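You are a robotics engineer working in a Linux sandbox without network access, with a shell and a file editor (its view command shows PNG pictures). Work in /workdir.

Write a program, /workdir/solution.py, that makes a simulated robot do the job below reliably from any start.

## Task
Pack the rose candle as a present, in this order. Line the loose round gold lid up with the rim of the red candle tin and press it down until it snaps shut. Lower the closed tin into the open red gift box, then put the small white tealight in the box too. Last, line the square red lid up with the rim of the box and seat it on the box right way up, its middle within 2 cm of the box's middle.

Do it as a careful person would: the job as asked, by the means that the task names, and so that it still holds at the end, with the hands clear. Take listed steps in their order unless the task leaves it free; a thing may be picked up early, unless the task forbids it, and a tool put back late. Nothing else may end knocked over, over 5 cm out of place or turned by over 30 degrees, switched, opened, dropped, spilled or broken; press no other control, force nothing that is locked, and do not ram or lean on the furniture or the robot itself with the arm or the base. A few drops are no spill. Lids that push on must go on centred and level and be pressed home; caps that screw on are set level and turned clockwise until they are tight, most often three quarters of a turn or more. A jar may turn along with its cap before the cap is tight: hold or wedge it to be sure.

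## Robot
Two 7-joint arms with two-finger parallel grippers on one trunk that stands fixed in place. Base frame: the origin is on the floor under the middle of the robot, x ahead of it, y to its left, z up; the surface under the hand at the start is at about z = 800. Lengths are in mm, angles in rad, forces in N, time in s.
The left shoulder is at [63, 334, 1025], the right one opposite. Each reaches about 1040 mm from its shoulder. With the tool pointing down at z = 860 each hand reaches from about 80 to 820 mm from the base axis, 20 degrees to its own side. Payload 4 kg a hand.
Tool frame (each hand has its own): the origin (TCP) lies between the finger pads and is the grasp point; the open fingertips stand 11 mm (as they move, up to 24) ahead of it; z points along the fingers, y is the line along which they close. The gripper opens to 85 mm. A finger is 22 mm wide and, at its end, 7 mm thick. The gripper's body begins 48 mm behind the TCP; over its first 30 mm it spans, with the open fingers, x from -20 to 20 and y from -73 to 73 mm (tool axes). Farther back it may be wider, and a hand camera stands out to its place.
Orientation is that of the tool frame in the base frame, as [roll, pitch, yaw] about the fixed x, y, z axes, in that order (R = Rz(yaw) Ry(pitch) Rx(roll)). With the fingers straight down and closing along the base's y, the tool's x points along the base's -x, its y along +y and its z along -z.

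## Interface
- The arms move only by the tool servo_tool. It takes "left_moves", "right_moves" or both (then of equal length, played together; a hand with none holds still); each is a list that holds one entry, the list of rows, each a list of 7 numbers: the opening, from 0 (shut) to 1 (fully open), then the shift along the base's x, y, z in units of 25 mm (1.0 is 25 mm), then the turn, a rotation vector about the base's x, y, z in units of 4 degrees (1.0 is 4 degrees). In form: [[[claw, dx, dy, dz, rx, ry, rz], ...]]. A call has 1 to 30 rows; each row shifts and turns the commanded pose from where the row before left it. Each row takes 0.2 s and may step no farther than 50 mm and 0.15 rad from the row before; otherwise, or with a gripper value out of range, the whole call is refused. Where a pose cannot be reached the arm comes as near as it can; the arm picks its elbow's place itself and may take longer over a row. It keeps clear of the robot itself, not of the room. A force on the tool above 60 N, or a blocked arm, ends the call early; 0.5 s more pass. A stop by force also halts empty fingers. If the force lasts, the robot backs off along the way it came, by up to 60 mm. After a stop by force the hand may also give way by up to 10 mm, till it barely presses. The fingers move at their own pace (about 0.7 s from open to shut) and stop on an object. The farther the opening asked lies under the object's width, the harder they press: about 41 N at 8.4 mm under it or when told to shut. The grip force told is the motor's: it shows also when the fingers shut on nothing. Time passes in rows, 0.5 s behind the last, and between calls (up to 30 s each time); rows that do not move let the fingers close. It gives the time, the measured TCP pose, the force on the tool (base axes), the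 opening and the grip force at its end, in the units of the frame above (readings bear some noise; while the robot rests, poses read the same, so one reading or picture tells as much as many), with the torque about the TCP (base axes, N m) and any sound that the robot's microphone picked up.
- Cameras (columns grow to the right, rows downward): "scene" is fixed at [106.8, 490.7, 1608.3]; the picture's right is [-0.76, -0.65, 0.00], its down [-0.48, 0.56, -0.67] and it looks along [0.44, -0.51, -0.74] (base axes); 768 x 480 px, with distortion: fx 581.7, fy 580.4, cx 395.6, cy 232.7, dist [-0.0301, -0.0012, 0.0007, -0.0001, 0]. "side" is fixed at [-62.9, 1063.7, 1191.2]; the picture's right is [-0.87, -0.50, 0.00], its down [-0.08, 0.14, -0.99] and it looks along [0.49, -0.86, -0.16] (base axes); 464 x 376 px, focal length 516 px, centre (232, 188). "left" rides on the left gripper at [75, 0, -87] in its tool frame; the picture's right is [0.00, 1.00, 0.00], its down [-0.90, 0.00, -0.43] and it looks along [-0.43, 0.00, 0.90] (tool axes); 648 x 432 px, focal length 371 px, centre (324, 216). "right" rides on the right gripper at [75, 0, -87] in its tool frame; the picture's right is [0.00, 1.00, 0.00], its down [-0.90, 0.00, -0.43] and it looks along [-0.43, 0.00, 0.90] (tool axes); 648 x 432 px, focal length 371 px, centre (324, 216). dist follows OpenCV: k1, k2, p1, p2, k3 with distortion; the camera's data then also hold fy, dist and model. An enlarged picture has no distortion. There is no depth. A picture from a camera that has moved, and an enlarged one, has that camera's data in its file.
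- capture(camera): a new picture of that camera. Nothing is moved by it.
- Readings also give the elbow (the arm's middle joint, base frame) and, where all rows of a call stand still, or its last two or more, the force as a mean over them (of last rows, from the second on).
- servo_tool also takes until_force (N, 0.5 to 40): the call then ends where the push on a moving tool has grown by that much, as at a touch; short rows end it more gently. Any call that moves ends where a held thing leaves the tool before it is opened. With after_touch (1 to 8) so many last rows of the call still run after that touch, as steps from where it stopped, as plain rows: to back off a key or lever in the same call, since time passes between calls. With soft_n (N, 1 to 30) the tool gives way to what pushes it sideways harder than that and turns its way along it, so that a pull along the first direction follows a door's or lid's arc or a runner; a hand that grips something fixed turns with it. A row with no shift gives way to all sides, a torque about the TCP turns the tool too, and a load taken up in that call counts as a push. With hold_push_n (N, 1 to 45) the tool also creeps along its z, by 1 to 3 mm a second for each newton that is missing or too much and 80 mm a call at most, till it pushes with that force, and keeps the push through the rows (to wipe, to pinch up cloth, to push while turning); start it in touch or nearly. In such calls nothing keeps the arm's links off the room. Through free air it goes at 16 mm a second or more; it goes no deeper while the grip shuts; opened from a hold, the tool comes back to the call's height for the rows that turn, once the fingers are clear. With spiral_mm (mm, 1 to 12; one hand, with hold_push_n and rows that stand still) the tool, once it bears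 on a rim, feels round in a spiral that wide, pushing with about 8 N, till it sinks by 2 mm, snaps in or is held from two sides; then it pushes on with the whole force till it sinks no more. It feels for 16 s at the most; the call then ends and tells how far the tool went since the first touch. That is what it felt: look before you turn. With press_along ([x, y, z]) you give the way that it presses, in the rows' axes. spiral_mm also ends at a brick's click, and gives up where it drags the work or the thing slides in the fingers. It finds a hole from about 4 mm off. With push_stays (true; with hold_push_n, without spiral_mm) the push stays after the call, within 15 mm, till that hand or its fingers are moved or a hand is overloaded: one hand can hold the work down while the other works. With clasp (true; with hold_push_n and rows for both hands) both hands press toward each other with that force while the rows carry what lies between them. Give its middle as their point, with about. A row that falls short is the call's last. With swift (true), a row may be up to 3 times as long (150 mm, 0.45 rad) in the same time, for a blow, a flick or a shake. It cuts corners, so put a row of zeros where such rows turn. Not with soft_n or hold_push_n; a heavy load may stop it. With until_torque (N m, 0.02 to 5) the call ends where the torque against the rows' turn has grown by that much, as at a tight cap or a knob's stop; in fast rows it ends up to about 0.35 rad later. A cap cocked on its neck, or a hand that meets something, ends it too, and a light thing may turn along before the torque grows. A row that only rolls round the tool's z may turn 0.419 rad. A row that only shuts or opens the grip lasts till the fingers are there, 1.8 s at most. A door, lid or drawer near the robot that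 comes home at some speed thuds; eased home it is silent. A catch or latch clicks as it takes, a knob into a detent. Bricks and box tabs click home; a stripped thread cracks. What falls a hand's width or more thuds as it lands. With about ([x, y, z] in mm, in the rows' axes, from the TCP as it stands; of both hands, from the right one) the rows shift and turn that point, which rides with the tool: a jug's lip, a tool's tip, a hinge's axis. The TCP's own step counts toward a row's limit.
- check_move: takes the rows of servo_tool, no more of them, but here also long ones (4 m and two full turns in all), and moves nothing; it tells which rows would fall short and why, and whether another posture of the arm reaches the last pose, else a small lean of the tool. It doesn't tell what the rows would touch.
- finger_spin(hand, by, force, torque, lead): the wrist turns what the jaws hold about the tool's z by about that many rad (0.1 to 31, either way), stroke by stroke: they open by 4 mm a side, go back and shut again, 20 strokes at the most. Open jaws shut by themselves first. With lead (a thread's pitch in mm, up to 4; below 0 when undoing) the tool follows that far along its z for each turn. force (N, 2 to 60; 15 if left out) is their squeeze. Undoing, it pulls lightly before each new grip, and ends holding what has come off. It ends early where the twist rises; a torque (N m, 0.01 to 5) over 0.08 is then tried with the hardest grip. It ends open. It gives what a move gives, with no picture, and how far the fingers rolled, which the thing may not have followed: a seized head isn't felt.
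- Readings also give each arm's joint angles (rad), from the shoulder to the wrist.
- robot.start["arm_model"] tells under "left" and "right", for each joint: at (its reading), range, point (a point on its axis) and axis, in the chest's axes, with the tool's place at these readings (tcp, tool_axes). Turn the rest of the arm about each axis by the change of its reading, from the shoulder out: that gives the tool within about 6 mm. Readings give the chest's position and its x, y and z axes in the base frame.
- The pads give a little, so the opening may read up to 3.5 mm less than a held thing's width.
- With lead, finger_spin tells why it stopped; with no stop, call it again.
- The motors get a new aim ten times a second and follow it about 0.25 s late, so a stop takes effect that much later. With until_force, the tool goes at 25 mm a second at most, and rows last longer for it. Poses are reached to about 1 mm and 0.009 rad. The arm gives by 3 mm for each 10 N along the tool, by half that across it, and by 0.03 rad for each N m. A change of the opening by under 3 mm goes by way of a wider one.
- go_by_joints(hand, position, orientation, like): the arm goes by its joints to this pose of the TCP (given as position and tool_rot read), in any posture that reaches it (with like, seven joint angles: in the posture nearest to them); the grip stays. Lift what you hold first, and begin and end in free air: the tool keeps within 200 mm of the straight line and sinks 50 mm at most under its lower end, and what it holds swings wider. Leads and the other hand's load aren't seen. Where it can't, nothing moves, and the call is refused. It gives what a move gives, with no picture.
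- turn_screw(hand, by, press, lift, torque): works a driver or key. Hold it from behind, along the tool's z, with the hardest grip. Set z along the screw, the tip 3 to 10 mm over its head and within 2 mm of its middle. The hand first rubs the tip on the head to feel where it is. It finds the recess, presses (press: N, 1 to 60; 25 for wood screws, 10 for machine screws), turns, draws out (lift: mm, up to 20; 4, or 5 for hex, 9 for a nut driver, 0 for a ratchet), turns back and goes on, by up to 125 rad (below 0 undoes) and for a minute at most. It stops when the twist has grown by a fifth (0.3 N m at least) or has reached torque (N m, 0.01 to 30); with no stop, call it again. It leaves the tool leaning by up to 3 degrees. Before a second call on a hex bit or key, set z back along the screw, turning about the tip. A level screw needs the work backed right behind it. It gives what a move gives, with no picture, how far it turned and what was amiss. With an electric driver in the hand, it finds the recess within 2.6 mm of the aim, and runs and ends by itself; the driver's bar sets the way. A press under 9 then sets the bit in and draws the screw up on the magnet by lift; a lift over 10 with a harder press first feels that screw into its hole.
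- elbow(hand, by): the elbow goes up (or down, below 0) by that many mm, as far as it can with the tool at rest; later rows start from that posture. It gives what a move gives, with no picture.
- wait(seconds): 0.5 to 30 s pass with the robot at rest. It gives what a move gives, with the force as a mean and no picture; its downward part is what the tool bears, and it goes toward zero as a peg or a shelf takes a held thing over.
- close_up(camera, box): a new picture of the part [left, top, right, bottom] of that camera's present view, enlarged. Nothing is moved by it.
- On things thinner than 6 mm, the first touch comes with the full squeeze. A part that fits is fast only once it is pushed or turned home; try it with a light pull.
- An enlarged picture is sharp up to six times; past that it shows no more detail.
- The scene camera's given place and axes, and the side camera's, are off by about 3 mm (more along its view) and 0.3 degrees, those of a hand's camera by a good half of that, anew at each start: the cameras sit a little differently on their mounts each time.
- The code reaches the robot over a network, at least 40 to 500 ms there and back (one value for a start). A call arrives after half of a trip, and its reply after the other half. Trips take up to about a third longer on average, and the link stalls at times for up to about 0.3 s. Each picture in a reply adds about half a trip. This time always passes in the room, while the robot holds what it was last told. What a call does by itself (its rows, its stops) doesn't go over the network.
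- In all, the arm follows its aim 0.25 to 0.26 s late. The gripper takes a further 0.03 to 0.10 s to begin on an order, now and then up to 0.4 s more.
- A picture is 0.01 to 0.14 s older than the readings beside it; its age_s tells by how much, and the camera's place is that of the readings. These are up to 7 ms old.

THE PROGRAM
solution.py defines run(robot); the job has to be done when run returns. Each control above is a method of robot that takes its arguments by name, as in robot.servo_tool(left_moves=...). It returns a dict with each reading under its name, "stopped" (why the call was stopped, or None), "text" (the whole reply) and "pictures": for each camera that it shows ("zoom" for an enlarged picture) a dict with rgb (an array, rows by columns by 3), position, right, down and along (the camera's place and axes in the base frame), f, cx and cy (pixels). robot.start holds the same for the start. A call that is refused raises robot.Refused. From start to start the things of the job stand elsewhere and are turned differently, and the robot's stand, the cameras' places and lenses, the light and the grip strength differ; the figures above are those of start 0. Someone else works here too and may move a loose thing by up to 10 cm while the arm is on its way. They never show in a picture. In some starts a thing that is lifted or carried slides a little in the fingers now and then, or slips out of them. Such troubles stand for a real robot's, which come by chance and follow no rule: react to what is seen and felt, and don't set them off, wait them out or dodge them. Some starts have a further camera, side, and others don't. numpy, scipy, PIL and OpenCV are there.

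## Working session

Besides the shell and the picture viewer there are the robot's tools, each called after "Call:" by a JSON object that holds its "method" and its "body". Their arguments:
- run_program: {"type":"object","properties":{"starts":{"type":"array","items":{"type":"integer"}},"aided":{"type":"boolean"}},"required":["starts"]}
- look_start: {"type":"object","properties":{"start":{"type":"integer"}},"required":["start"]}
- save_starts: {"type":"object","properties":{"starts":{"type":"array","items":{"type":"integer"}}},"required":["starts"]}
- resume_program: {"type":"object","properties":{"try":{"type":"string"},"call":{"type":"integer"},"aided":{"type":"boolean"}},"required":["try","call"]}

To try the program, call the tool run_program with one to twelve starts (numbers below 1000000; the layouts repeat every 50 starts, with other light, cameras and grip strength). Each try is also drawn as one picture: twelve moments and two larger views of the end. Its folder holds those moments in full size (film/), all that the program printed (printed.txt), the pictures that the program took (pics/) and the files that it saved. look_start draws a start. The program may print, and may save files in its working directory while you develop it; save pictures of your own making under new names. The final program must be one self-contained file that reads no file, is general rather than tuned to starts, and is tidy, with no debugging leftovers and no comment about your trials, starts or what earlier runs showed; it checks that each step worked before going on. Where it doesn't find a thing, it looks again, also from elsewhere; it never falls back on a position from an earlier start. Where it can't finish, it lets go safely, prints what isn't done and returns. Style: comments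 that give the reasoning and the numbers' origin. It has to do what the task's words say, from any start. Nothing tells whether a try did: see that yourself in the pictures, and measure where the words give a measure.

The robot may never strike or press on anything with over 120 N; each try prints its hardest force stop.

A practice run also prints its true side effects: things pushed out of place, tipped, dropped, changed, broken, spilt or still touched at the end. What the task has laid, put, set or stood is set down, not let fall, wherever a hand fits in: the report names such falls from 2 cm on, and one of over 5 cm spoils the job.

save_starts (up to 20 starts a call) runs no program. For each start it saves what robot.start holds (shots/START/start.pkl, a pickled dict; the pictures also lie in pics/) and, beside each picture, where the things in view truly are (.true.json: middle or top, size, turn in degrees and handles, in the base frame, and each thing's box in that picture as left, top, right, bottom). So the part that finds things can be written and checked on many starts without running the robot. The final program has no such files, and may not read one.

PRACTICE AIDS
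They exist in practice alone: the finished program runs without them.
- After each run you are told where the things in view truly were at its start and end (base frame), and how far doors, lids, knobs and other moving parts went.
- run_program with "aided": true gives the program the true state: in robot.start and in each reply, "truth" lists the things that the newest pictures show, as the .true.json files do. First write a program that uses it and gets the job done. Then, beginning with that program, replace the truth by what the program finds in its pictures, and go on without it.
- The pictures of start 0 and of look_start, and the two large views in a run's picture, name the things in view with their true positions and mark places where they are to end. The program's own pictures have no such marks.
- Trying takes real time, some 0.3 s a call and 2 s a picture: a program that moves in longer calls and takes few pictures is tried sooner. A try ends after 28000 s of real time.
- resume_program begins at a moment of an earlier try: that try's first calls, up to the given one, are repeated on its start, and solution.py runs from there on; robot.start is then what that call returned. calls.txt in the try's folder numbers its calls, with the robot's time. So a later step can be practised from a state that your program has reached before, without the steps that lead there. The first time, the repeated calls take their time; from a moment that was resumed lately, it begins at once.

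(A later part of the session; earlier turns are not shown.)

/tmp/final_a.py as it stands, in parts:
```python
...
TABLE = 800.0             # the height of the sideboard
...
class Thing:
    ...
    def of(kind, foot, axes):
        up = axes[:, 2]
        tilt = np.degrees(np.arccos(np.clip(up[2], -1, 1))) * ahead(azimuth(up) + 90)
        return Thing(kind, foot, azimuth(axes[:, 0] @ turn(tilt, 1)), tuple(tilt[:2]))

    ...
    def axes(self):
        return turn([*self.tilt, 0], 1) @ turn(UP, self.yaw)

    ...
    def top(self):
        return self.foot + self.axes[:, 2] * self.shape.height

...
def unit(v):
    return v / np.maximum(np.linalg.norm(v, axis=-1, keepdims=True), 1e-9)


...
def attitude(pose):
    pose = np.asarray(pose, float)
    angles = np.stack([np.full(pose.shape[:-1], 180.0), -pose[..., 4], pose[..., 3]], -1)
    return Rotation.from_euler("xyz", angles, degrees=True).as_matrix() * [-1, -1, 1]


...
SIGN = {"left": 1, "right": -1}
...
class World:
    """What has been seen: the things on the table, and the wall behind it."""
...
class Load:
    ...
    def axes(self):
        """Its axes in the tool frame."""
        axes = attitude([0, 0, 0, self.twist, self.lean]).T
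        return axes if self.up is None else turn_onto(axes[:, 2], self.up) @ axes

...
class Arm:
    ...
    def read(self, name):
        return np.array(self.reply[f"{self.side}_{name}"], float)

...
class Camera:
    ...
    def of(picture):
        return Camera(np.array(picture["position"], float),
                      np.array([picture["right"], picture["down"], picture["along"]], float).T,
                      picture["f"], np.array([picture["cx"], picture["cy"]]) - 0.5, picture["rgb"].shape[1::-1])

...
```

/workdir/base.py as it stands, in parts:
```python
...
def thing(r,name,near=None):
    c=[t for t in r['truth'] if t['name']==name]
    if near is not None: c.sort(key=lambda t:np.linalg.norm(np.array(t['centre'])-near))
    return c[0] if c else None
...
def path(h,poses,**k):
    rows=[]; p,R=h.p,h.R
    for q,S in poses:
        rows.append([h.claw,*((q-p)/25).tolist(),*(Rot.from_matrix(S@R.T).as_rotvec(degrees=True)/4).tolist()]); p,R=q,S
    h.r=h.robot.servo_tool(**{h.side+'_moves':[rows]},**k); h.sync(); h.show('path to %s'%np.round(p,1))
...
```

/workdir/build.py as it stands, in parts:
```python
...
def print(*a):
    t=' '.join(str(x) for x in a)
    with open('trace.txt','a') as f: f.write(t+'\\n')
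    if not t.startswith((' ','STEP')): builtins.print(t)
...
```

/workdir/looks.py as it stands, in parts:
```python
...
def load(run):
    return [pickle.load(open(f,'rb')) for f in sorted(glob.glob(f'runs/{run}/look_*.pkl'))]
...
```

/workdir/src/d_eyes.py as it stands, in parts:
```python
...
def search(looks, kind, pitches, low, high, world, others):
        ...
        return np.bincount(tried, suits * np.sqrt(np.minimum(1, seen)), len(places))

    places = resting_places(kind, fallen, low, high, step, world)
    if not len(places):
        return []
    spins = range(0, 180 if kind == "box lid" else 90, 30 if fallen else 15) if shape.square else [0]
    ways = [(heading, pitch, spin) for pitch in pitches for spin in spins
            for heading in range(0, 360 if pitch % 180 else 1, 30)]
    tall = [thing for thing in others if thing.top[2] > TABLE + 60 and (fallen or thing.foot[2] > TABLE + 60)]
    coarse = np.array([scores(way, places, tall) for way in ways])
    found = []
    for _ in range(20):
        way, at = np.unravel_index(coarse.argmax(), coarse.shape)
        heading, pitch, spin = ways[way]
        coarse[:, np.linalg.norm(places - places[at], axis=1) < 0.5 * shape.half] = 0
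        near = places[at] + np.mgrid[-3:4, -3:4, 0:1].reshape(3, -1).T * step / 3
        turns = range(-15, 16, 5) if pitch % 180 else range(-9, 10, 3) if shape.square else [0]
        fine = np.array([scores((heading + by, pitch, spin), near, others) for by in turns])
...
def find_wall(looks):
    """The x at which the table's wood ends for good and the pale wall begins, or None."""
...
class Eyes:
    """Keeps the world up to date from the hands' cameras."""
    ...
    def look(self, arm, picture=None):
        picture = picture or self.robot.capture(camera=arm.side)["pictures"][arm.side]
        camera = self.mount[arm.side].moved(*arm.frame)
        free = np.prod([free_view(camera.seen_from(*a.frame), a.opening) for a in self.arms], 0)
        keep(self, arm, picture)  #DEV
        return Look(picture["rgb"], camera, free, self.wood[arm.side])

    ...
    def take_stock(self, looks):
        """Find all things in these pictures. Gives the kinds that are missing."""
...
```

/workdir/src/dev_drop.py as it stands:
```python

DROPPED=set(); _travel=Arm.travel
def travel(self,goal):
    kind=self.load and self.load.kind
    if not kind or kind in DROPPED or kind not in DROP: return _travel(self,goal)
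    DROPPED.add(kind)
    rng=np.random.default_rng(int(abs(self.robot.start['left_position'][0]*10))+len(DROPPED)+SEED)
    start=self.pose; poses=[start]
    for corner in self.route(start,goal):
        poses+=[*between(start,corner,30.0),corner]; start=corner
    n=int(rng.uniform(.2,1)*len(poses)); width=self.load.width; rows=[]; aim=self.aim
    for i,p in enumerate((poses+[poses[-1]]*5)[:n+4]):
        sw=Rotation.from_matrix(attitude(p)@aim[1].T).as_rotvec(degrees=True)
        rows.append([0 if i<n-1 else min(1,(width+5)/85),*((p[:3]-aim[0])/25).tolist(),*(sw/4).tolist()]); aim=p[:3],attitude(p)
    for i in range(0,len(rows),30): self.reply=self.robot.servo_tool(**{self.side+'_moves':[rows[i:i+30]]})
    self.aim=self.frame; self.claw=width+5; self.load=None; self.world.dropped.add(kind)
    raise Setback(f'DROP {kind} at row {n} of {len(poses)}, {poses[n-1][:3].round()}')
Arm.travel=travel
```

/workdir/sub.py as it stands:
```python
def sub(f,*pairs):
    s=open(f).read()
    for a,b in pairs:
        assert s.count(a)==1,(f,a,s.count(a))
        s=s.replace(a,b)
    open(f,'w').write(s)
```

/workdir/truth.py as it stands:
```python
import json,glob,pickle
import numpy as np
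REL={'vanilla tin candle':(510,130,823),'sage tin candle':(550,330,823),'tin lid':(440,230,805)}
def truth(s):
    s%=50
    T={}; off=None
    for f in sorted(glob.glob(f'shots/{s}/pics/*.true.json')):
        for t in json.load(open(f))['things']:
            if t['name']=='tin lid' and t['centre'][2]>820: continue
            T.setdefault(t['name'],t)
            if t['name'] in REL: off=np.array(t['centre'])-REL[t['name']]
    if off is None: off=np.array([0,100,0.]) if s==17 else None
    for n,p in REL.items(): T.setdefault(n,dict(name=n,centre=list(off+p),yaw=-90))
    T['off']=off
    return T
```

View /workdir/runs/026_start22/film.png

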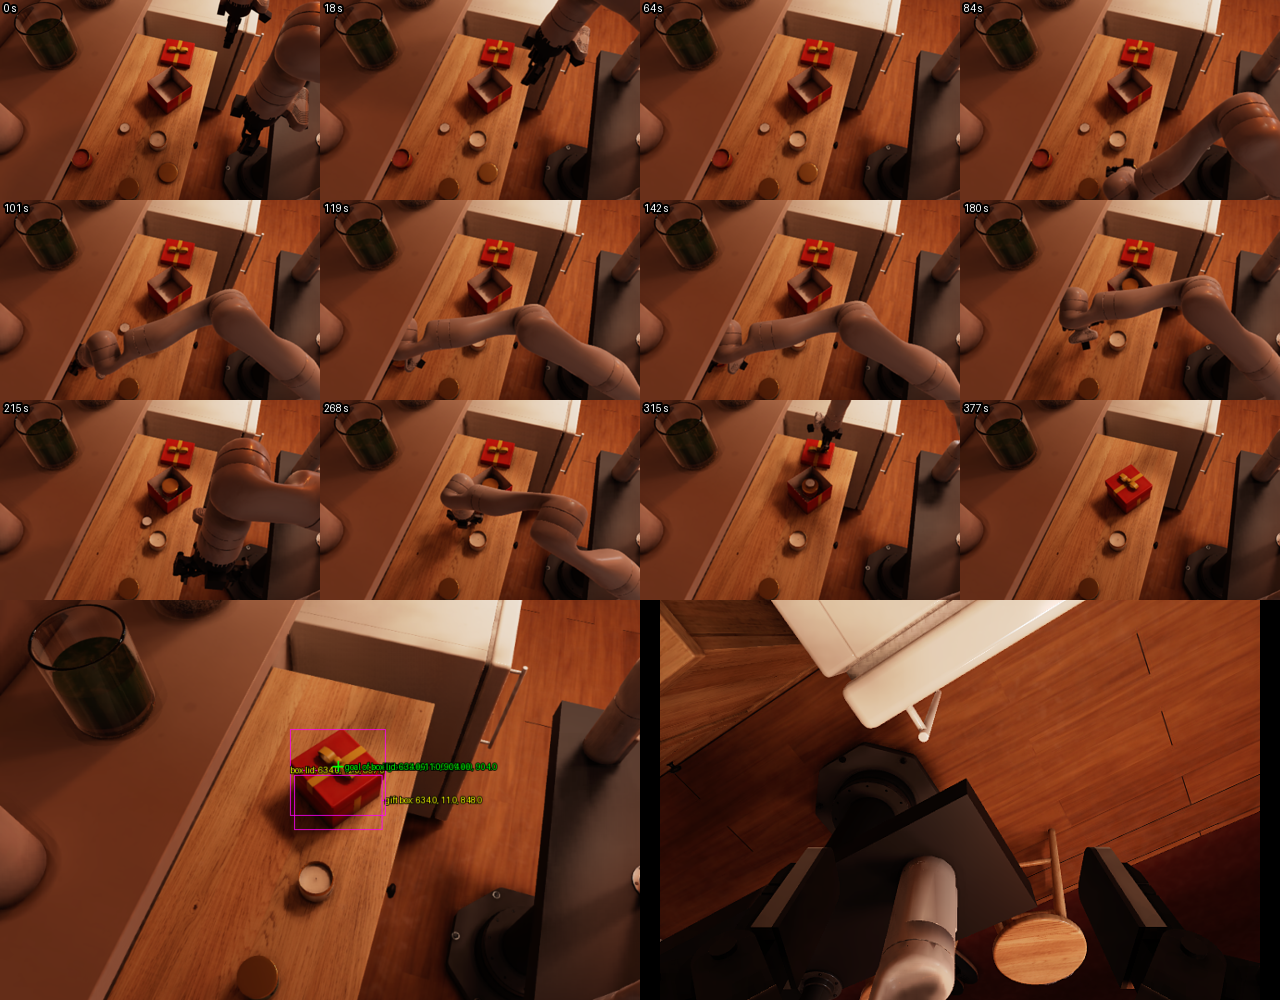

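View /workdir/runs/026_start26/film.png

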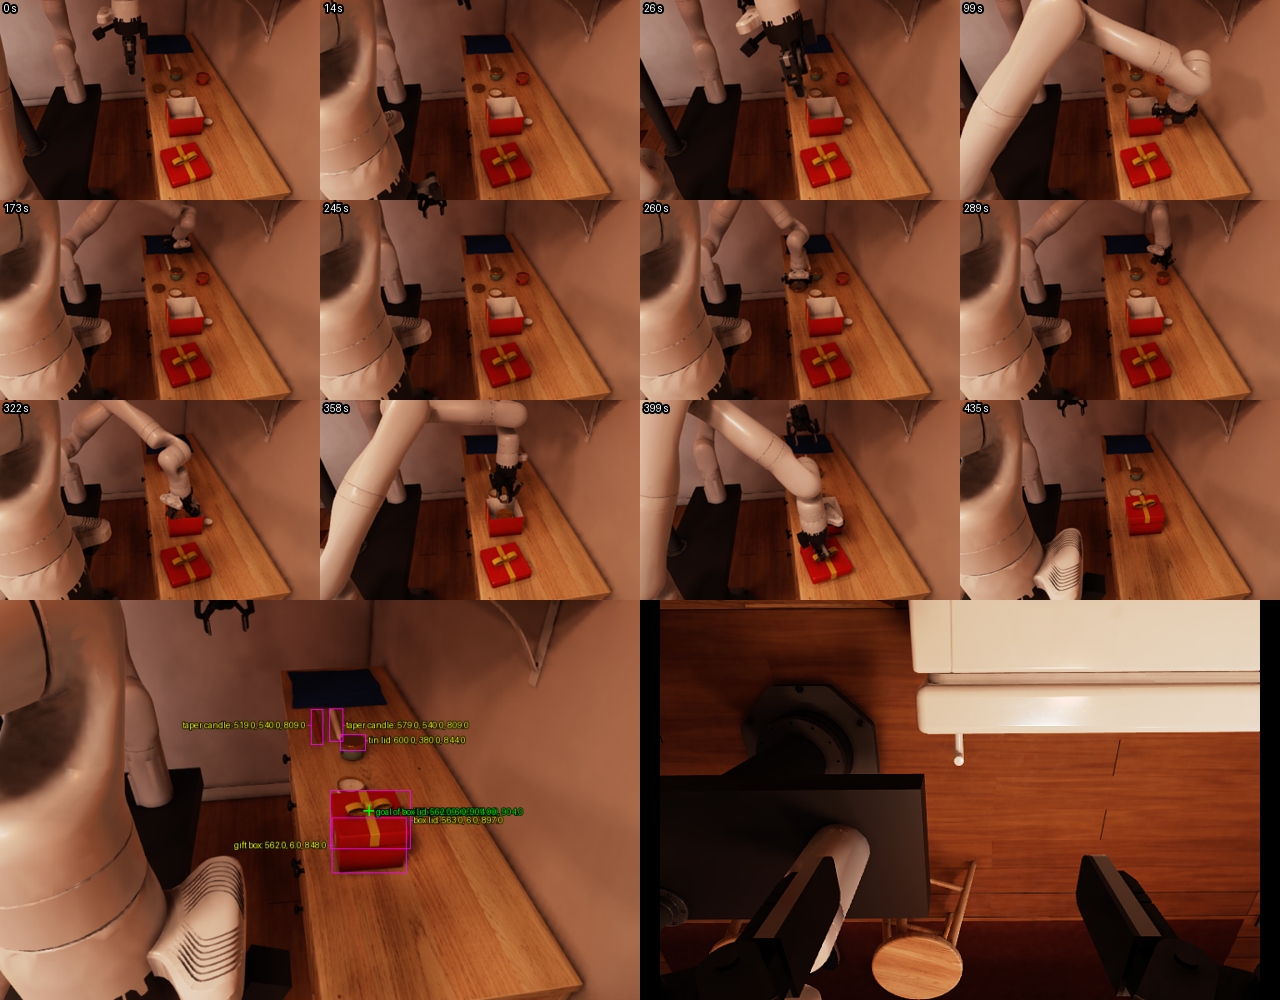

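```bash
cd /workdir; ls runs/026_start22 runs/026_start22/pics | head -80; head -5 runs/026_start26/calls.txt | cut -c1-300; python3 - <<'EOF'
import re
L=open('runs/026_start26/calls.txt').read().split('\n')
print(len(L))
for l in L: print(l[:90])
EOF
```

```text
runs/026_start22:
calls.txt
film
film.png
pics
printed.txt
solution.py

runs/026_start22/pics:
000_left.json
000_left.png
000_right.json
000_right.png
000_scene.json
000_scene.png
000_side.json
000_side.png
008_left.json
008_left.png
011_left.json
011_left.png
015_right.json
015_right.png
017_right.json
017_right.png
025_left.json
025_left.png
029_left.json
029_left.png
039_left.json
039_left.png
052_left.json
052_left.png
065_left.json
065_left.png
068_left.json
068_left.png
078_left.json
078_left.png
088_left.json
088_left.png
089_left.json
089_left.png
093_left.json
093_left.png
096_left.json
096_left.png
113_left.json
113_left.png
115_left.json
115_left.png
119_right.json
119_right.png
121_right.json
121_right.png
126_left.json
126_left.png
129_left.json
129_left.png
138_left.json
138_left.png
147_left.json
147_left.png
148_left.json
148_left.png
153_right.json
153_right.png
156_right.json
156_right.png
167_left.json
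167_left.png
168_right.json
168_right.png
179_left.json
179_left.png
180_right.json
180_right.png
1 4.5 s servo_tool
2 6.0 s servo_tool
3 9.4 s servo_tool
4 11.0 s servo_tool
5 13.8 s servo_tool
141
1 4.5 s servo_tool
2 6.0 s servo_tool
3 9.4 s servo_tool
4 11.0 s servo_tool
5 13.8 s servo_tool
6 13.8 s capture
7 16.6 s servo_tool
8 16.6 s capture
9 20.1 s servo_tool
10 23.5 s servo_tool
11 23.5 s capture
12 26.1 s servo_tool
13 26.1 s capture
14 29.4 s servo_tool
15 62.2 s servo_tool
16 62.3 s capture
17 65.1 s servo_tool
18 99.2 s servo_tool
19 99.3 s capture
20 103.4 s servo_tool
21 136.4 s servo_tool
22 136.5 s capture
23 139.5 s servo_tool
24 172.6 s servo_tool
25 172.7 s capture
26 175.8 s servo_tool
27 209.5 s servo_tool
28 209.6 s capture
29 213.6 s servo_tool
30 245.2 s servo_tool
31 248.8 s servo_tool
32 248.8 s capture
33 250.9 s servo_tool
34 252.1 s servo_tool
35 252.2 s capture
36 253.7 s servo_tool
37 254.7 s servo_tool
38 256.6 s servo_tool
39 257.6 s servo_tool
40 259.6 s servo_tool
41 260.7 s servo_tool
42 264.7 s servo_tool
43 264.8 s capture
44 267.1 s servo_tool
45 268.4 s servo_tool
46 270.0 s servo_tool
47 271.8 s servo_tool
48 273.6 s servo_tool
49 274.3 s servo_tool
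50 275.5 s servo_tool
51 277.2 s servo_tool
52 278.4 s servo_tool
53 278.5 s capture
54 279.8 s servo_tool
55 282.1 s servo_tool
56 283.3 s servo_tool
57 284.3 s servo_tool
58 286.0 s servo_tool
59 287.2 s servo_tool
60 288.6 s servo_tool
61 291.8 s servo_tool
62 293.2 s servo_tool
63 293.2 s capture
64 295.4 s servo_tool
65 296.5 s servo_tool
66 296.6 s capture
67 298.1 s servo_tool
68 300.2 s servo_tool
69 301.2 s servo_tool
70 303.0 s servo_tool
71 304.1 s servo_tool
72 310.2 s servo_tool
73 310.3 s capture
74 312.0 s servo_tool
75 313.0 s servo_tool
76 315.8 s servo_tool
77 316.7 s servo_tool
78 319.5 s servo_tool
79 321.9 s servo_tool
80 323.7 s servo_tool
81 325.4 s servo_tool
82 325.5 s capture
83 326.0 s capture
84 332.1 s servo_tool
85 333.6 s servo_tool
86 339.7 s servo_tool
87 339.8 s capture
88 342.0 s servo_tool
89 343.5 s servo_tool
90 343.6 s capture
91 345.0 s servo_tool
92 346.0 s servo_tool
93 348.4 s servo_tool
94 349.3 s servo_tool
95 351.1 s servo_tool
96 352.3 s servo_tool
97 358.0 s servo_tool
98 358.0 s capture
99 359.8 s servo_tool
100 360.8 s servo_tool
101 363.3 s servo_tool
102 364.3 s servo_tool
103 366.9 s servo_tool
104 368.6 s servo_tool
105 370.2 s servo_tool
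106 370.3 s capture
107 370.8 s capture
108 373.7 s servo_tool
109 377.1 s servo_tool
110 377.1 s capture
111 379.6 s servo_tool
112 381.0 s servo_tool
113 381.0 s capture
114 382.4 s servo_tool
115 383.4 s servo_tool
116 385.8 s servo_tool
117 387.7 s servo_tool
118 388.9 s servo_tool
119 396.6 s servo_tool
120 398.5 s servo_tool
121 403.1 s servo_tool
122 403.1 s capture
123 403.3 s capture
124 405.3 s servo_tool
125 406.7 s servo_tool
126 407.6 s servo_tool
127 409.4 s servo_tool
128 411.2 s servo_tool
129 412.9 s servo_tool
130 413.7 s servo_tool
131 415.8 s servo_tool
132 417.8 s servo_tool
133 419.1 s servo_tool
134 419.2 s capture
135 419.4 s capture
136 423.4 s servo_tool
137 425.2 s servo_tool
138 429.4 s servo_tool
139 432.9 s go_by_joints
140 434.9 s servo_tool
```

```bash
cd /workdir && sed -n 82,100p runs/026_start22/calls.txt; ls runs/026_start22/film; ls runs/026_start26/pics | grep png | head -20; python3 - <<'EOF'
from PIL import Image
import glob
def m(fs,out,cols=3):
    ims=[Image.open(f).convert('RGB').resize((520,346)) for f in fs]
    W=Image.new('RGB',(520*cols,346*((len(ims)+cols-1)//cols)))
    for i,im in enumerate(ims): W.paste(im,(520*(i%cols),346*(i//cols)))
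    W.save(out)
m([f'runs/026_start22/pics/{n}.png' for n in ('011_left','093_left','096_left','113_left','115_left','129_left')],'/tmp/m22.png')
fs=sorted(glob.glob('runs/026_start26/pics/*.png'))[4:13]
print(fs)
m(fs,'/tmp/m26.png')
EOF
```

```text
82 196.9 s servo_tool
83 198.6 s servo_tool
84 203.1 s servo_tool
85 206.3 s go_by_joints
86 208.4 s servo_tool
87 215.1 s servo_tool
88 218.4 s servo_tool
89 218.7 s capture
90 221.7 s servo_tool
91 221.9 s capture
92 226.1 s servo_tool
93 229.8 s servo_tool
94 230.0 s capture
95 232.8 s servo_tool
96 233.0 s capture
97 236.6 s servo_tool
98 253.3 s servo_tool
99 257.9 s servo_tool
100 258.1 s capture
00_0s.png
01_18s.png
02_64s.png
03_84s.png
04_101s.png
05_119s.png
06_142s.png
07_180s.png
08_215s.png
09_268s.png
10_315s.png
11_377s.png
000_left.png
000_right.png
000_scene.png
000_side.png
008_left.png
010_left.png
014_right.png
017_right.png
021_left.png
025_right.png
029_left.png
033_left.png
037_left.png
042_left.png
045_left.png
054_left.png
065_left.png
076_left.png
079_left.png
087_left.png
['runs/026_start26/pics/008_left.png', 'runs/026_start26/pics/010_left.png', 'runs/026_start26/pics/014_right.png', 'runs/026_start26/pics/017_right.png', 'runs/026_start26/pics/021_left.png', 'runs/026_start26/pics/025_right.png', 'runs/026_start26/pics/029_left.png', 'runs/026_start26/pics/033_left.png', 'runs/026_start26/pics/037_left.png']
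```

View /tmp/m22.png

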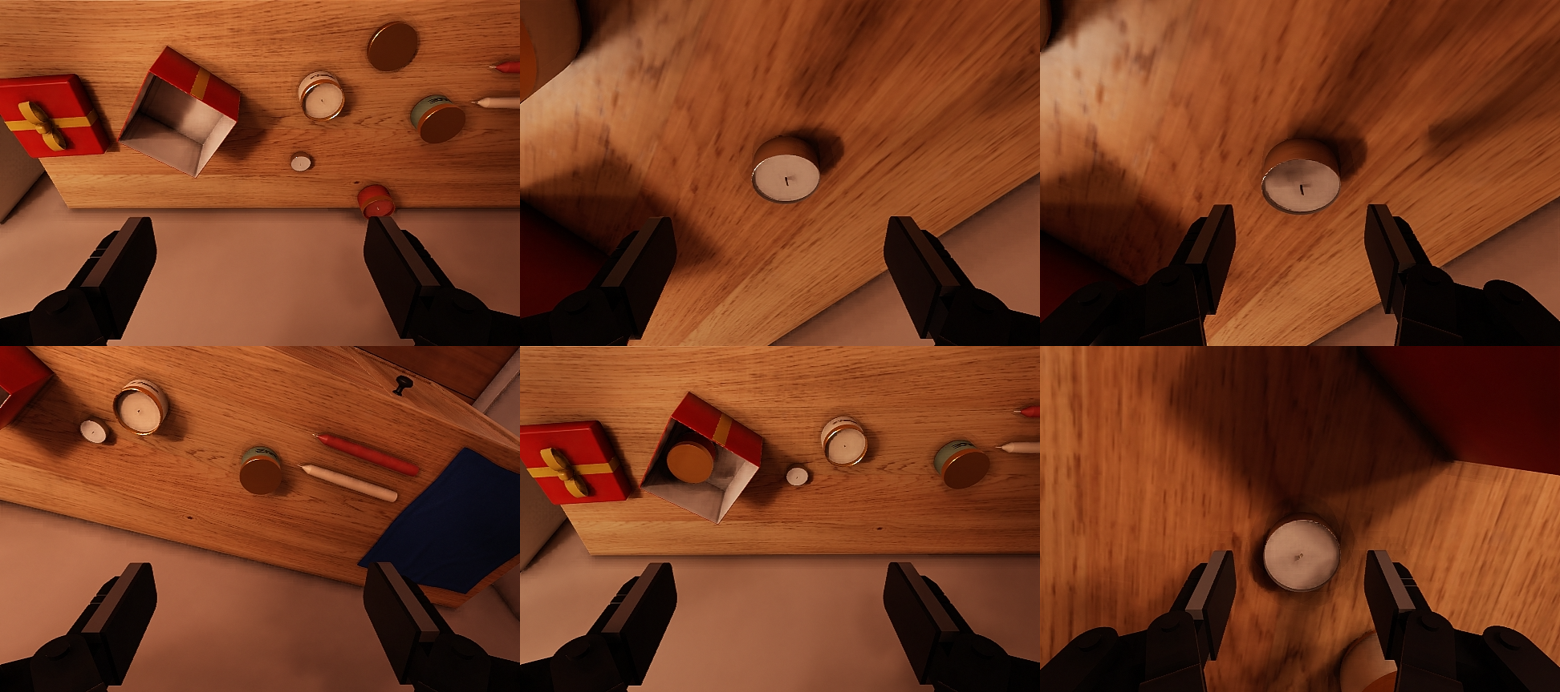

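View /tmp/m26.png

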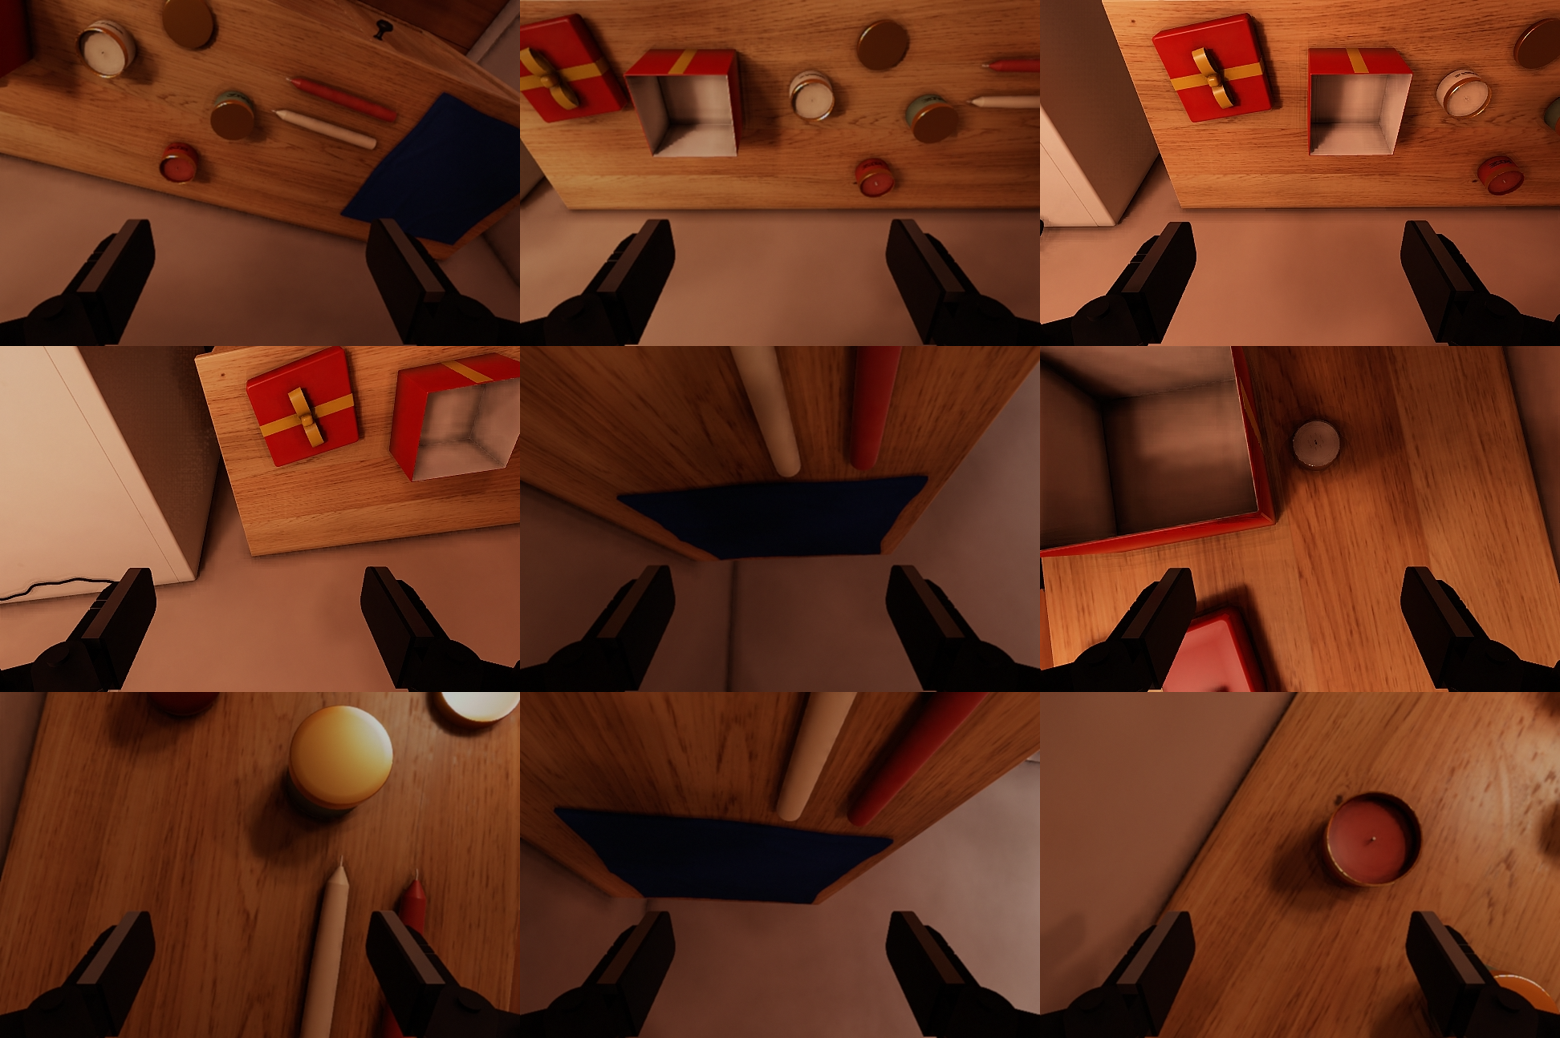

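```bash
cd /workdir && cat t_rank.py | head -60; cat runs/026_start26/pics/025_right.json; cat src/dev_tail.py; ls runs/025_start117 | head
```

```text
from rv import *
import glob,time,builtins,d_eyes
from truth import truth
d_eyes.print=lambda *a:0
NM={'tin':'rose tin candle','box':'gift box','tealight':'tealight','box lid':'box lid','white tin':'vanilla tin candle','green tin':'sage tin candle','gold lid':'tin lid'}
def one(d):
    run=d[5:]; s=int(run.split('start')[1]); T=truth(s)
    looks=[state(run,n)[3] for n in (2,3,4,5)]; w=World(); w.wall=800+T['off'][0]
    out=[]; t0=time.time()
    for k in [k for k in SHAPES if k in NM]:
        true=np.array([*T[NM[k]]['centre'][:2],800.]) if NM[k] in T else None
        f=search(looks,k,[0],np.array([w.wall-DEPTH,-550]),np.array([w.wall,750]),w,list(w.things.values()))
        if true is None: true=max(f,key=lambda x:x[1])[0].foot
        ok=[(i,m) for i,(t,m) in enumerate(f) if np.linalg.norm(t.foot-true)<6]; bad=max([m for t,m in f if np.linalg.norm(t.foot-true)>=12],default=0)
        out.append(f'{k[:5]} '+('#%d %.2f'%max(ok,key=lambda x:x[1]) if ok else 'MISS')+'/%.2f'%bad)
        w.things[k]=Thing(k,true,T[NM[k]]['yaw'] if NM[k] in T else max(f,key=lambda x:x[1])[0].yaw)
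    return f'{s:3d} '+' '.join(out)+' %.0fs'%(time.time()-t0)
if __name__=='__main__':
    from multiprocessing import Pool
    for r in Pool(2).imap(one,sum([sorted(glob.glob(f'runs/{p}_start*')) for p in sys.argv[1:]],[])): print(r,flush=True)
{"position": [640.3, -84.5, 1047.7], "right": [0.9848, -0.1735, 0.0034], "down": [-0.1727, -0.982, -0.0764], "along": [0.0166, 0.0747, -0.9971], "f": 371.1, "cx": 324.0, "cy": 216.0, "age_s": 0.055}import pickle
COUNT=[0]
def keep(eyes,arm,picture):
    rec=dict(side=arm.side,picture=picture,arms={a.side:dict(frame=a.frame,opening=a.opening,load=a.load and dict(vars(a.load)),pose=a.pose) for a in eyes.arms},
             things={k:(t.foot,t.yaw,t.tilt) for k,t in eyes.world.things.items()},wall=eyes.world.wall,carried=set(eyes.world.carried),dropped=set(eyes.world.dropped),mount={k:dict(vars(v)) for k,v in eyes.mount.items()},wood=eyes.wood)
    pickle.dump(rec,open(f'view_{COUNT[0]:02d}.pkl','wb')); print('  view',COUNT[0],arm.side); COUNT[0]+=1
calls.txt
film
film.png
pics
printed.txt
solution.py
trace.txt
view_00.pkl
view_01.pkl
view_02.pkl
```

```bash
cd /workdir && cat > t_replay.py <<'EOF'
"""replays the survey of a final-build run from its pics: t_replay.py RUN nlooks"""
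import sys,json,glob,time; sys.path.insert(0,'src')
import numpy as np
from PIL import Image
np.set_printoptions(suppress=True,linewidth=200)
from d_eyes import *
import d_eyes
MP=np.array([75,0,-87.]); al=unit(np.array([-0.43,0,0.90])); MA=np.array([[0,1,0],np.cross(al,[0,1,0]),al]).T
def pic(f):
    p=json.load(open(f[:-3]+'json')); p['rgb']=np.array(Image.open(f).convert('RGB')); return p
class A:
    def __init__(s,side): s.side=side; s.opening=85.; s.load=None; s.frame=(np.array([290,520*SIGN[side],1120.]),attitude([0,0,0,0,0]))
    def put(s,p):
        c=Camera.of(p); R=c.axes@MA.T; s.frame=(c.place-R@MP,R)
class R: pass
run=sys.argv[1]; r=R(); arms={s:A(s) for s in SIGN}
r.start={'pictures':{s:pic(f'runs/{run}/pics/000_{s}.png') for s in SIGN}}
for s in SIGN: arms[s].put(r.start['pictures'][s])
w=World(); e=Eyes(r,w,list(arms.values()))
looks=[]
for i,f in enumerate(sorted(glob.glob(f'runs/{run}/pics/*.png'))[4:4+int(sys.argv[2])] if len(glob.glob(f'runs/{run}/pics/000_*.png'))==4 else sorted(glob.glob(f'runs/{run}/pics/*.png'))[3:3+int(sys.argv[2])]):
    for s in SIGN: arms[s].__init__(s)
    s='left' if 'left' in f else 'right'; p=pic(f); arms[s].put(p); looks.append(e.look(arms[s],p))
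    if i<4: w.wall=find_wall(looks) or w.wall
    if i>=3:
        t=time.time(); print(f,'missing',e.take_stock(looks),round(time.time()-t))
EOF
OMP_NUM_THREADS=1 python3 t_replay.py 026_start26 9 2>&1 | sed 's/np.float64(\([^)]*\))/\1/g; s/array//g' | cut -c1-200
```

```text
  calib left [ 0.8  0.2 -2.5] [0.62 0.76] 0.1
  calib right [-1.9 -0.6 -0. ] [0.79 0.84] 0.16
  wall 850.0 95.9
  wall 852.0 66.9
  wall 852.0 144.5
  wall 850.0 214.9
  wall 850.0 268.7
  locate box (([559.3,  -0.2, 800. ]), 0.2, ([0., 0.])) merit 1.20 old None moved None 
  locate box lid (([ 525.3, -204.9,  800. ]), 10.5, ([0., 0.])) merit 1.20 old None moved None 
  locate white tin (([560.4, 180.2, 800. ]), 0.0, ([0., 0.])) merit 0.74 old None moved None 
  locate green tin (([601.5, 381.5, 800. ]), 0.0, ([0., 0.])) merit 0.64 old None moved None 
  locate tin (([732.5, 314.2, 800. ]), 0.0, ([0., 0.])) merit 0.64 old None moved None 
  locate gold lid (([489.4, 279.8, 800. ]), 0.0, ([0., 0.])) merit 1.01 old None moved None 
  locate tealight (([582.8, 622.5, 800. ]), 0.0, ([0., 0.])) merit 0.29 old None moved None NOT SURE
  locate tealight (([582.8, 622.5, 800. ]), 0.0, ([0., 0.])) merit 0.29 old None moved None NOT SURE
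runs/026_start26/pics/017_right.png missing ['tealight'] 47
  locate box (([559.3,  -0.2, 800. ]), 0.2, ([0., 0.])) merit 1.20 old ('1.20', ([0.85, 0.51, 4.8 ])) moved 0.0 
  locate box lid (([ 525.3, -204.9,  800. ]), 10.5, ([0., 0.])) merit 1.21 old ('1.21', ([0.86, 0.49, 3.97])) moved 0.0 
  locate white tin (([560.4, 180.2, 800. ]), 0.0, ([0., 0.])) merit 0.74 old ('0.72', ([0.66, 0.37, 4.65])) moved 0.0 
  locate green tin (([601.5, 381.5, 800. ]), 0.0, ([0., 0.])) merit 0.64 old ('0.64', ([0.57, 0.35, 3.63])) moved 0.0 
  locate tin (([732.5, 314.2, 800. ]), 0.0, ([0., 0.])) merit 0.64 old ('0.62', ([0.72, 0.32, 5.47])) moved 0.0 
  locate gold lid (([489.4, 279.8, 800. ]), 0.0, ([0., 0.])) merit 1.01 old ('1.01', ([0.9 , 0.42, 2.79])) moved 0.0 
  locate tealight (([587.4, 630.8, 800. ]), 0.0, ([0., 0.])) merit 0.14 old None moved None NOT SURE
  locate tealight (([587.4, 630.8, 800. ]), 0.0, ([0., 0.])) merit 0.14 old None moved None NOT SURE
runs/026_start26/pics/021_left.png missing ['tealight'] 41
  locate box (([559.3,  -0.3, 800. ]), 0.2, ([0., 0.])) merit 1.19 old ('1.19', ([0.84, 0.51, 5.58])) moved 0.0 
  locate box lid (([ 525.4, -204.9,  800. ]), 10.5, ([0., 0.])) merit 1.16 old ('1.16', ([0.82, 0.48, 4.29])) moved 0.0 
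  locate white tin (([560.4, 180.2, 800. ]), 0.0, ([0., 0.])) merit 0.74 old ('0.72', ([0.66, 0.37, 4.65])) moved 0.0 
  locate green tin (([601.5, 381.5, 800. ]), 0.0, ([0., 0.])) merit 0.64 old ('0.64', ([0.57, 0.35, 3.63])) moved 0.0 
  locate tin (([732.5, 314.2, 800. ]), 0.0, ([0., 0.])) merit 0.64 old ('0.62', ([0.72, 0.32, 5.47])) moved 0.0 
  locate gold lid (([489.4, 279.8, 800. ]), 0.0, ([0., 0.])) merit 1.01 old ('1.01', ([0.9 , 0.42, 2.79])) moved 0.0 
  locate tealight (([587.4, 630.8, 800. ]), 0.0, ([0., 0.])) merit 0.14 old None moved None NOT SURE
  locate tealight (([587.4, 630.8, 800. ]), 0.0, ([0., 0.])) merit 0.14 old None moved None NOT SURE
runs/026_start26/pics/025_right.png missing ['tealight'] 58
  locate box (([559.3,  -0.3, 800. ]), 0.2, ([0., 0.])) merit 1.19 old ('1.19', ([0.84, 0.51, 5.58])) moved 0.0 
  locate box lid (([ 525.4, -204.9,  800. ]), 10.5, ([0., 0.])) merit 1.16 old ('1.16', ([0.82, 0.48, 4.29])) moved 0.0 
  locate white tin (([560.4, 180.2, 800. ]), 0.0, ([0., 0.])) merit 0.74 old ('0.72', ([0.66, 0.37, 4.65])) moved 0.0 
  locate green tin (([599.9, 379.6, 800. ]), 0.0, ([0., 0.])) merit 0.55 old ('0.54', ([0.48, 0.33, 4.94])) moved 2.5 
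  locate tin (([732.7, 314.3, 800. ]), 0.0, ([0., 0.])) merit 0.69 old ('0.60', ([0.7 , 0.31, 6.01])) moved 0.2 
  locate gold lid (([489.4, 279.8, 800. ]), 0.0, ([0., 0.])) merit 0.93 old ('0.93', ([0.8 , 0.41, 3.13])) moved 0.0 
  locate tealight (([587.4, 630.8, 800. ]), 0.0, ([0., 0.])) merit 0.14 old None moved None NOT SURE
  locate tealight (([587.4, 630.8, 800. ]), 0.0, ([0., 0.])) merit 0.14 old None moved None NOT SURE
runs/026_start26/pics/029_left.png missing ['tealight'] 64
  locate box (([559.3,  -0.3, 800. ]), 0.2, ([0., 0.])) merit 1.19 old ('1.19', ([0.84, 0.51, 5.58])) moved 0.0 
  locate box lid (([ 525.4, -204.9,  800. ]), 10.5, ([0., 0.])) merit 1.16 old ('1.16', ([0.82, 0.48, 4.29])) moved 0.0 
  locate white tin (([560.4, 180.2, 800. ]), 0.0, ([0., 0.])) merit 0.74 old ('0.72', ([0.66, 0.37, 4.65])) moved 0.0 
  locate green tin (([599.9, 379.6, 800. ]), 0.0, ([0., 0.])) merit 0.55 old ('0.54', ([0.48, 0.33, 4.94])) moved 0.0 
  locate tin (([732.7, 314.3, 800. ]), 0.0, ([0., 0.])) merit 0.69 old ('0.59', ([0.7 , 0.31, 6.01])) moved 0.0 
  locate gold lid (([489.4, 279.8, 800. ]), 0.0, ([0., 0.])) merit 0.93 old ('0.93', ([0.8 , 0.41, 3.13])) moved 0.0 
  locate tealight (([668.6,  -8.1, 800. ]), 0.0, ([0., 0.])) merit 1.15 old None moved None 
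runs/026_start26/pics/033_left.png missing [] 53
  locate box (([559.3,  -0.3, 800. ]), 0.2, ([0., 0.])) merit 1.19 old ('1.19', ([0.84, 0.51, 5.58])) moved 0.0 
  locate box lid (([ 525.4, -204.9,  800. ]), 10.5, ([0., 0.])) merit 1.16 old ('1.16', ([0.82, 0.48, 4.29])) moved 0.0 
  locate white tin (([560.1, 179.9, 800. ]), 0.0, ([0., 0.])) merit 0.72 old ('0.72', ([0.66, 0.37, 4.65])) moved 0.4 
  locate green tin (([599.9, 379.6, 800. ]), 0.0, ([0., 0.])) merit 0.55 old ('0.54', ([0.49, 0.33, 4.94])) moved 0.0 
  locate tin (([732.7, 313.1, 800. ]), 0.0, ([0., 0.])) merit 0.70 old ('0.66', ([0.67, 0.34, 7.12])) moved 1.3 
  locate gold lid (([489.4, 279.8, 800. ]), 0.0, ([0., 0.])) merit 0.93 old ('0.93', ([0.8 , 0.41, 3.13])) moved 0.0 
  locate tealight (([668.6,  -8.1, 800. ]), 0.0, ([0., 0.])) merit 1.15 old ('1.15', ([0.86, 0.47, 1.  ])) moved 0.0 
runs/026_start26/pics/037_left.png missing [] 47
```

```bash
cd /workdir && nproc && (OMP_NUM_THREADS=1 python3 t_rank.py 025 > /tmp/rank_before.txt 2>&1; cat /tmp/rank_before.txt) && python3 - <<'EOF'
from sub import sub
sub('src/d_match.py') 
sub('src/d_eyes.py',
('''    tall = [thing for thing in others if thing.top[2] > TABLE + 60 and (fallen or thing.foot[2] > TABLE + 60)]
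''','''    # The first pass is over many places, so it only minds what is taller than a tin and can hide a thing whole.
    tall = [thing for thing in others if thing.top[2] > TABLE + 60]
'''))
EOF
(OMP_NUM_THREADS=1 python3 t_rank.py 025 > /tmp/rank_after.txt 2>&1; cat /tmp/rank_after.txt)
```

```text
2
110 box #0 1.16/0.00 box l #0 0.98/0.00 white #1 0.74/0.04 green #8 0.74/0.19 tin #0 0.67/0.14 gold  #0 0.89/0.00 teali #0 1.26/0.00 36s
112 box #0 1.18/0.00 box l #0 1.17/0.00 white #16 0.65/0.05 green #0 0.80/0.00 tin #5 0.81/0.05 gold  #0 1.10/0.00 teali #0 1.21/0.00 24s
113 box #0 1.18/0.00 box l #0 1.20/0.00 white #4 0.69/0.13 green #2 0.59/0.25 tin #1 0.82/0.00 gold  #0 0.90/0.00 teali #0 1.25/0.00 30s
114 box #0 1.17/0.00 box l #0 1.22/0.00 white #10 0.76/0.14 green #0 0.89/0.00 tin #0 0.86/0.00 gold  #0 1.00/0.00 teali #0 1.23/0.00 23s
115 box #0 1.21/0.00 box l #0 1.09/0.00 white #12 0.69/0.07 green #0 0.81/0.00 tin #0 0.82/0.00 gold  #0 0.90/0.00 teali #0 1.24/0.00 23s
116 box #0 1.10/0.00 box l #0 1.12/0.00 white #8 0.80/0.11 green #0 0.87/0.00 tin #8 0.75/0.05 gold  #0 1.10/0.00 teali #0 1.23/0.00 30s
117 box #0 1.17/0.00 box l #0 1.06/0.00 white #11 0.65/0.10 green #3 0.80/0.26 tin #12 0.66/0.08 gold  #0 0.95/0.00 teali #0 0.88/0.00 31s
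118 box #0 1.22/0.00 box l #0 1.20/0.00 white #3 0.63/0.10 green #10 0.74/0.27 tin #5 0.60/0.08 gold  #0 0.92/0.00 teali #0 1.17/0.00 36s
119 box #0 1.10/0.00 box l #0 0.97/0.00 white #0 0.69/0.25 green #8 0.69/0.15 tin #1 0.68/0.15 gold  #0 0.87/0.00 teali #0 1.20/0.00 34s
110 box #0 1.16/0.00 box l #0 0.98/0.00 white #2 0.74/0.04 green #8 0.74/0.19 tin #0 0.67/0.14 gold  #0 0.89/0.00 teali #0 1.26/0.00 57s
112 box #0 1.18/0.00 box l #0 1.17/0.00 white #9 0.65/0.08 green #0 0.80/0.00 tin #5 0.81/0.05 gold  #0 1.10/0.00 teali #0 1.21/0.00 44s
113 box #0 1.18/0.00 box l #0 1.20/0.00 white #4 0.69/0.13 green #2 0.59/0.25 tin #1 0.82/0.00 gold  #0 0.90/0.00 teali #0 1.25/0.00 48s
114 box #0 1.17/0.00 box l #0 1.22/0.00 white #5 0.76/0.18 green #0 0.89/0.00 tin #0 0.86/0.00 gold  #0 1.00/0.00 teali #0 1.23/0.00 42s
115 box #0 1.21/0.00 box l #0 1.09/0.00 white #15 0.72/0.22 green #0 0.81/0.00 tin #0 0.82/0.00 gold  #0 0.90/0.00 teali #0 1.24/0.00 46s
116 box #0 1.10/0.00 box l #0 1.12/0.00 white #6 0.80/0.11 green #0 0.87/0.00 tin #8 0.75/0.05 gold  #0 1.10/0.00 teali #0 1.23/0.00 52s
117 box #0 1.17/0.00 box l #0 1.06/0.00 white #6 0.65/0.10 green #3 0.80/0.26 tin #12 0.66/0.08 gold  #0 0.95/0.00 teali #0 0.88/0.00 42s
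118 box #0 1.22/0.00 box l #0 1.20/0.00 white #4 0.63/0.10 green #10 0.74/0.27 tin #5 0.60/0.08 gold  #0 0.92/0.00 teali #0 1.17/0.00 53s
119 box #0 1.10/0.00 box l #0 0.97/0.00 white #0 0.69/0.25 green #8 0.69/0.15 tin #2 0.68/0.15 gold  #0 0.87/0.00 teali #0 1.20/0.00 55s
```

```bash
cd /workdir && OMP_NUM_THREADS=1 python3 t_replay.py 026_start26 6 2>&1 | sed 's/np.float64(\([^)]*\))/\1/g; s/array//g' | cut -c1-200 | grep "tealight\|missing"
```

```text
  locate tealight (([582.8, 622.5, 800. ]), 0.0, ([0., 0.])) merit 0.29 old None moved None NOT SURE
  locate tealight (([582.8, 622.5, 800. ]), 0.0, ([0., 0.])) merit 0.29 old None moved None NOT SURE
runs/026_start26/pics/017_right.png missing ['tealight'] 76
  locate tealight (([587.4, 630.8, 800. ]), 0.0, ([0., 0.])) merit 0.14 old None moved None NOT SURE
  locate tealight (([587.4, 630.8, 800. ]), 0.0, ([0., 0.])) merit 0.14 old None moved None NOT SURE
runs/026_start26/pics/021_left.png missing ['tealight'] 73
  locate tealight (([668.6,  -8.1, 800. ]), 0.0, ([0., 0.])) merit 1.15 old None moved None 
runs/026_start26/pics/025_right.png missing [] 57
```

```bash
cd /workdir && python3 build.py final && awk 'length>120{print FILENAME": "FNR": "length}' solution.py; md5sum solution.py && cp solution.py /tmp/final_b.py && diff /tmp/final_a.py /tmp/final_b.py
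```

```text
94819280ccd3732aee09be724fb73e30  solution.py
921c921,922
<     tall = [thing for thing in others if thing.top[2] > TABLE + 60 and (fallen or thing.foot[2] > TABLE + 60)]
---
>     # The first pass is over many places, so it only minds what is taller than a tin and can hide a thing whole.
>     tall = [thing for thing in others if thing.top[2] > TABLE + 60]
```

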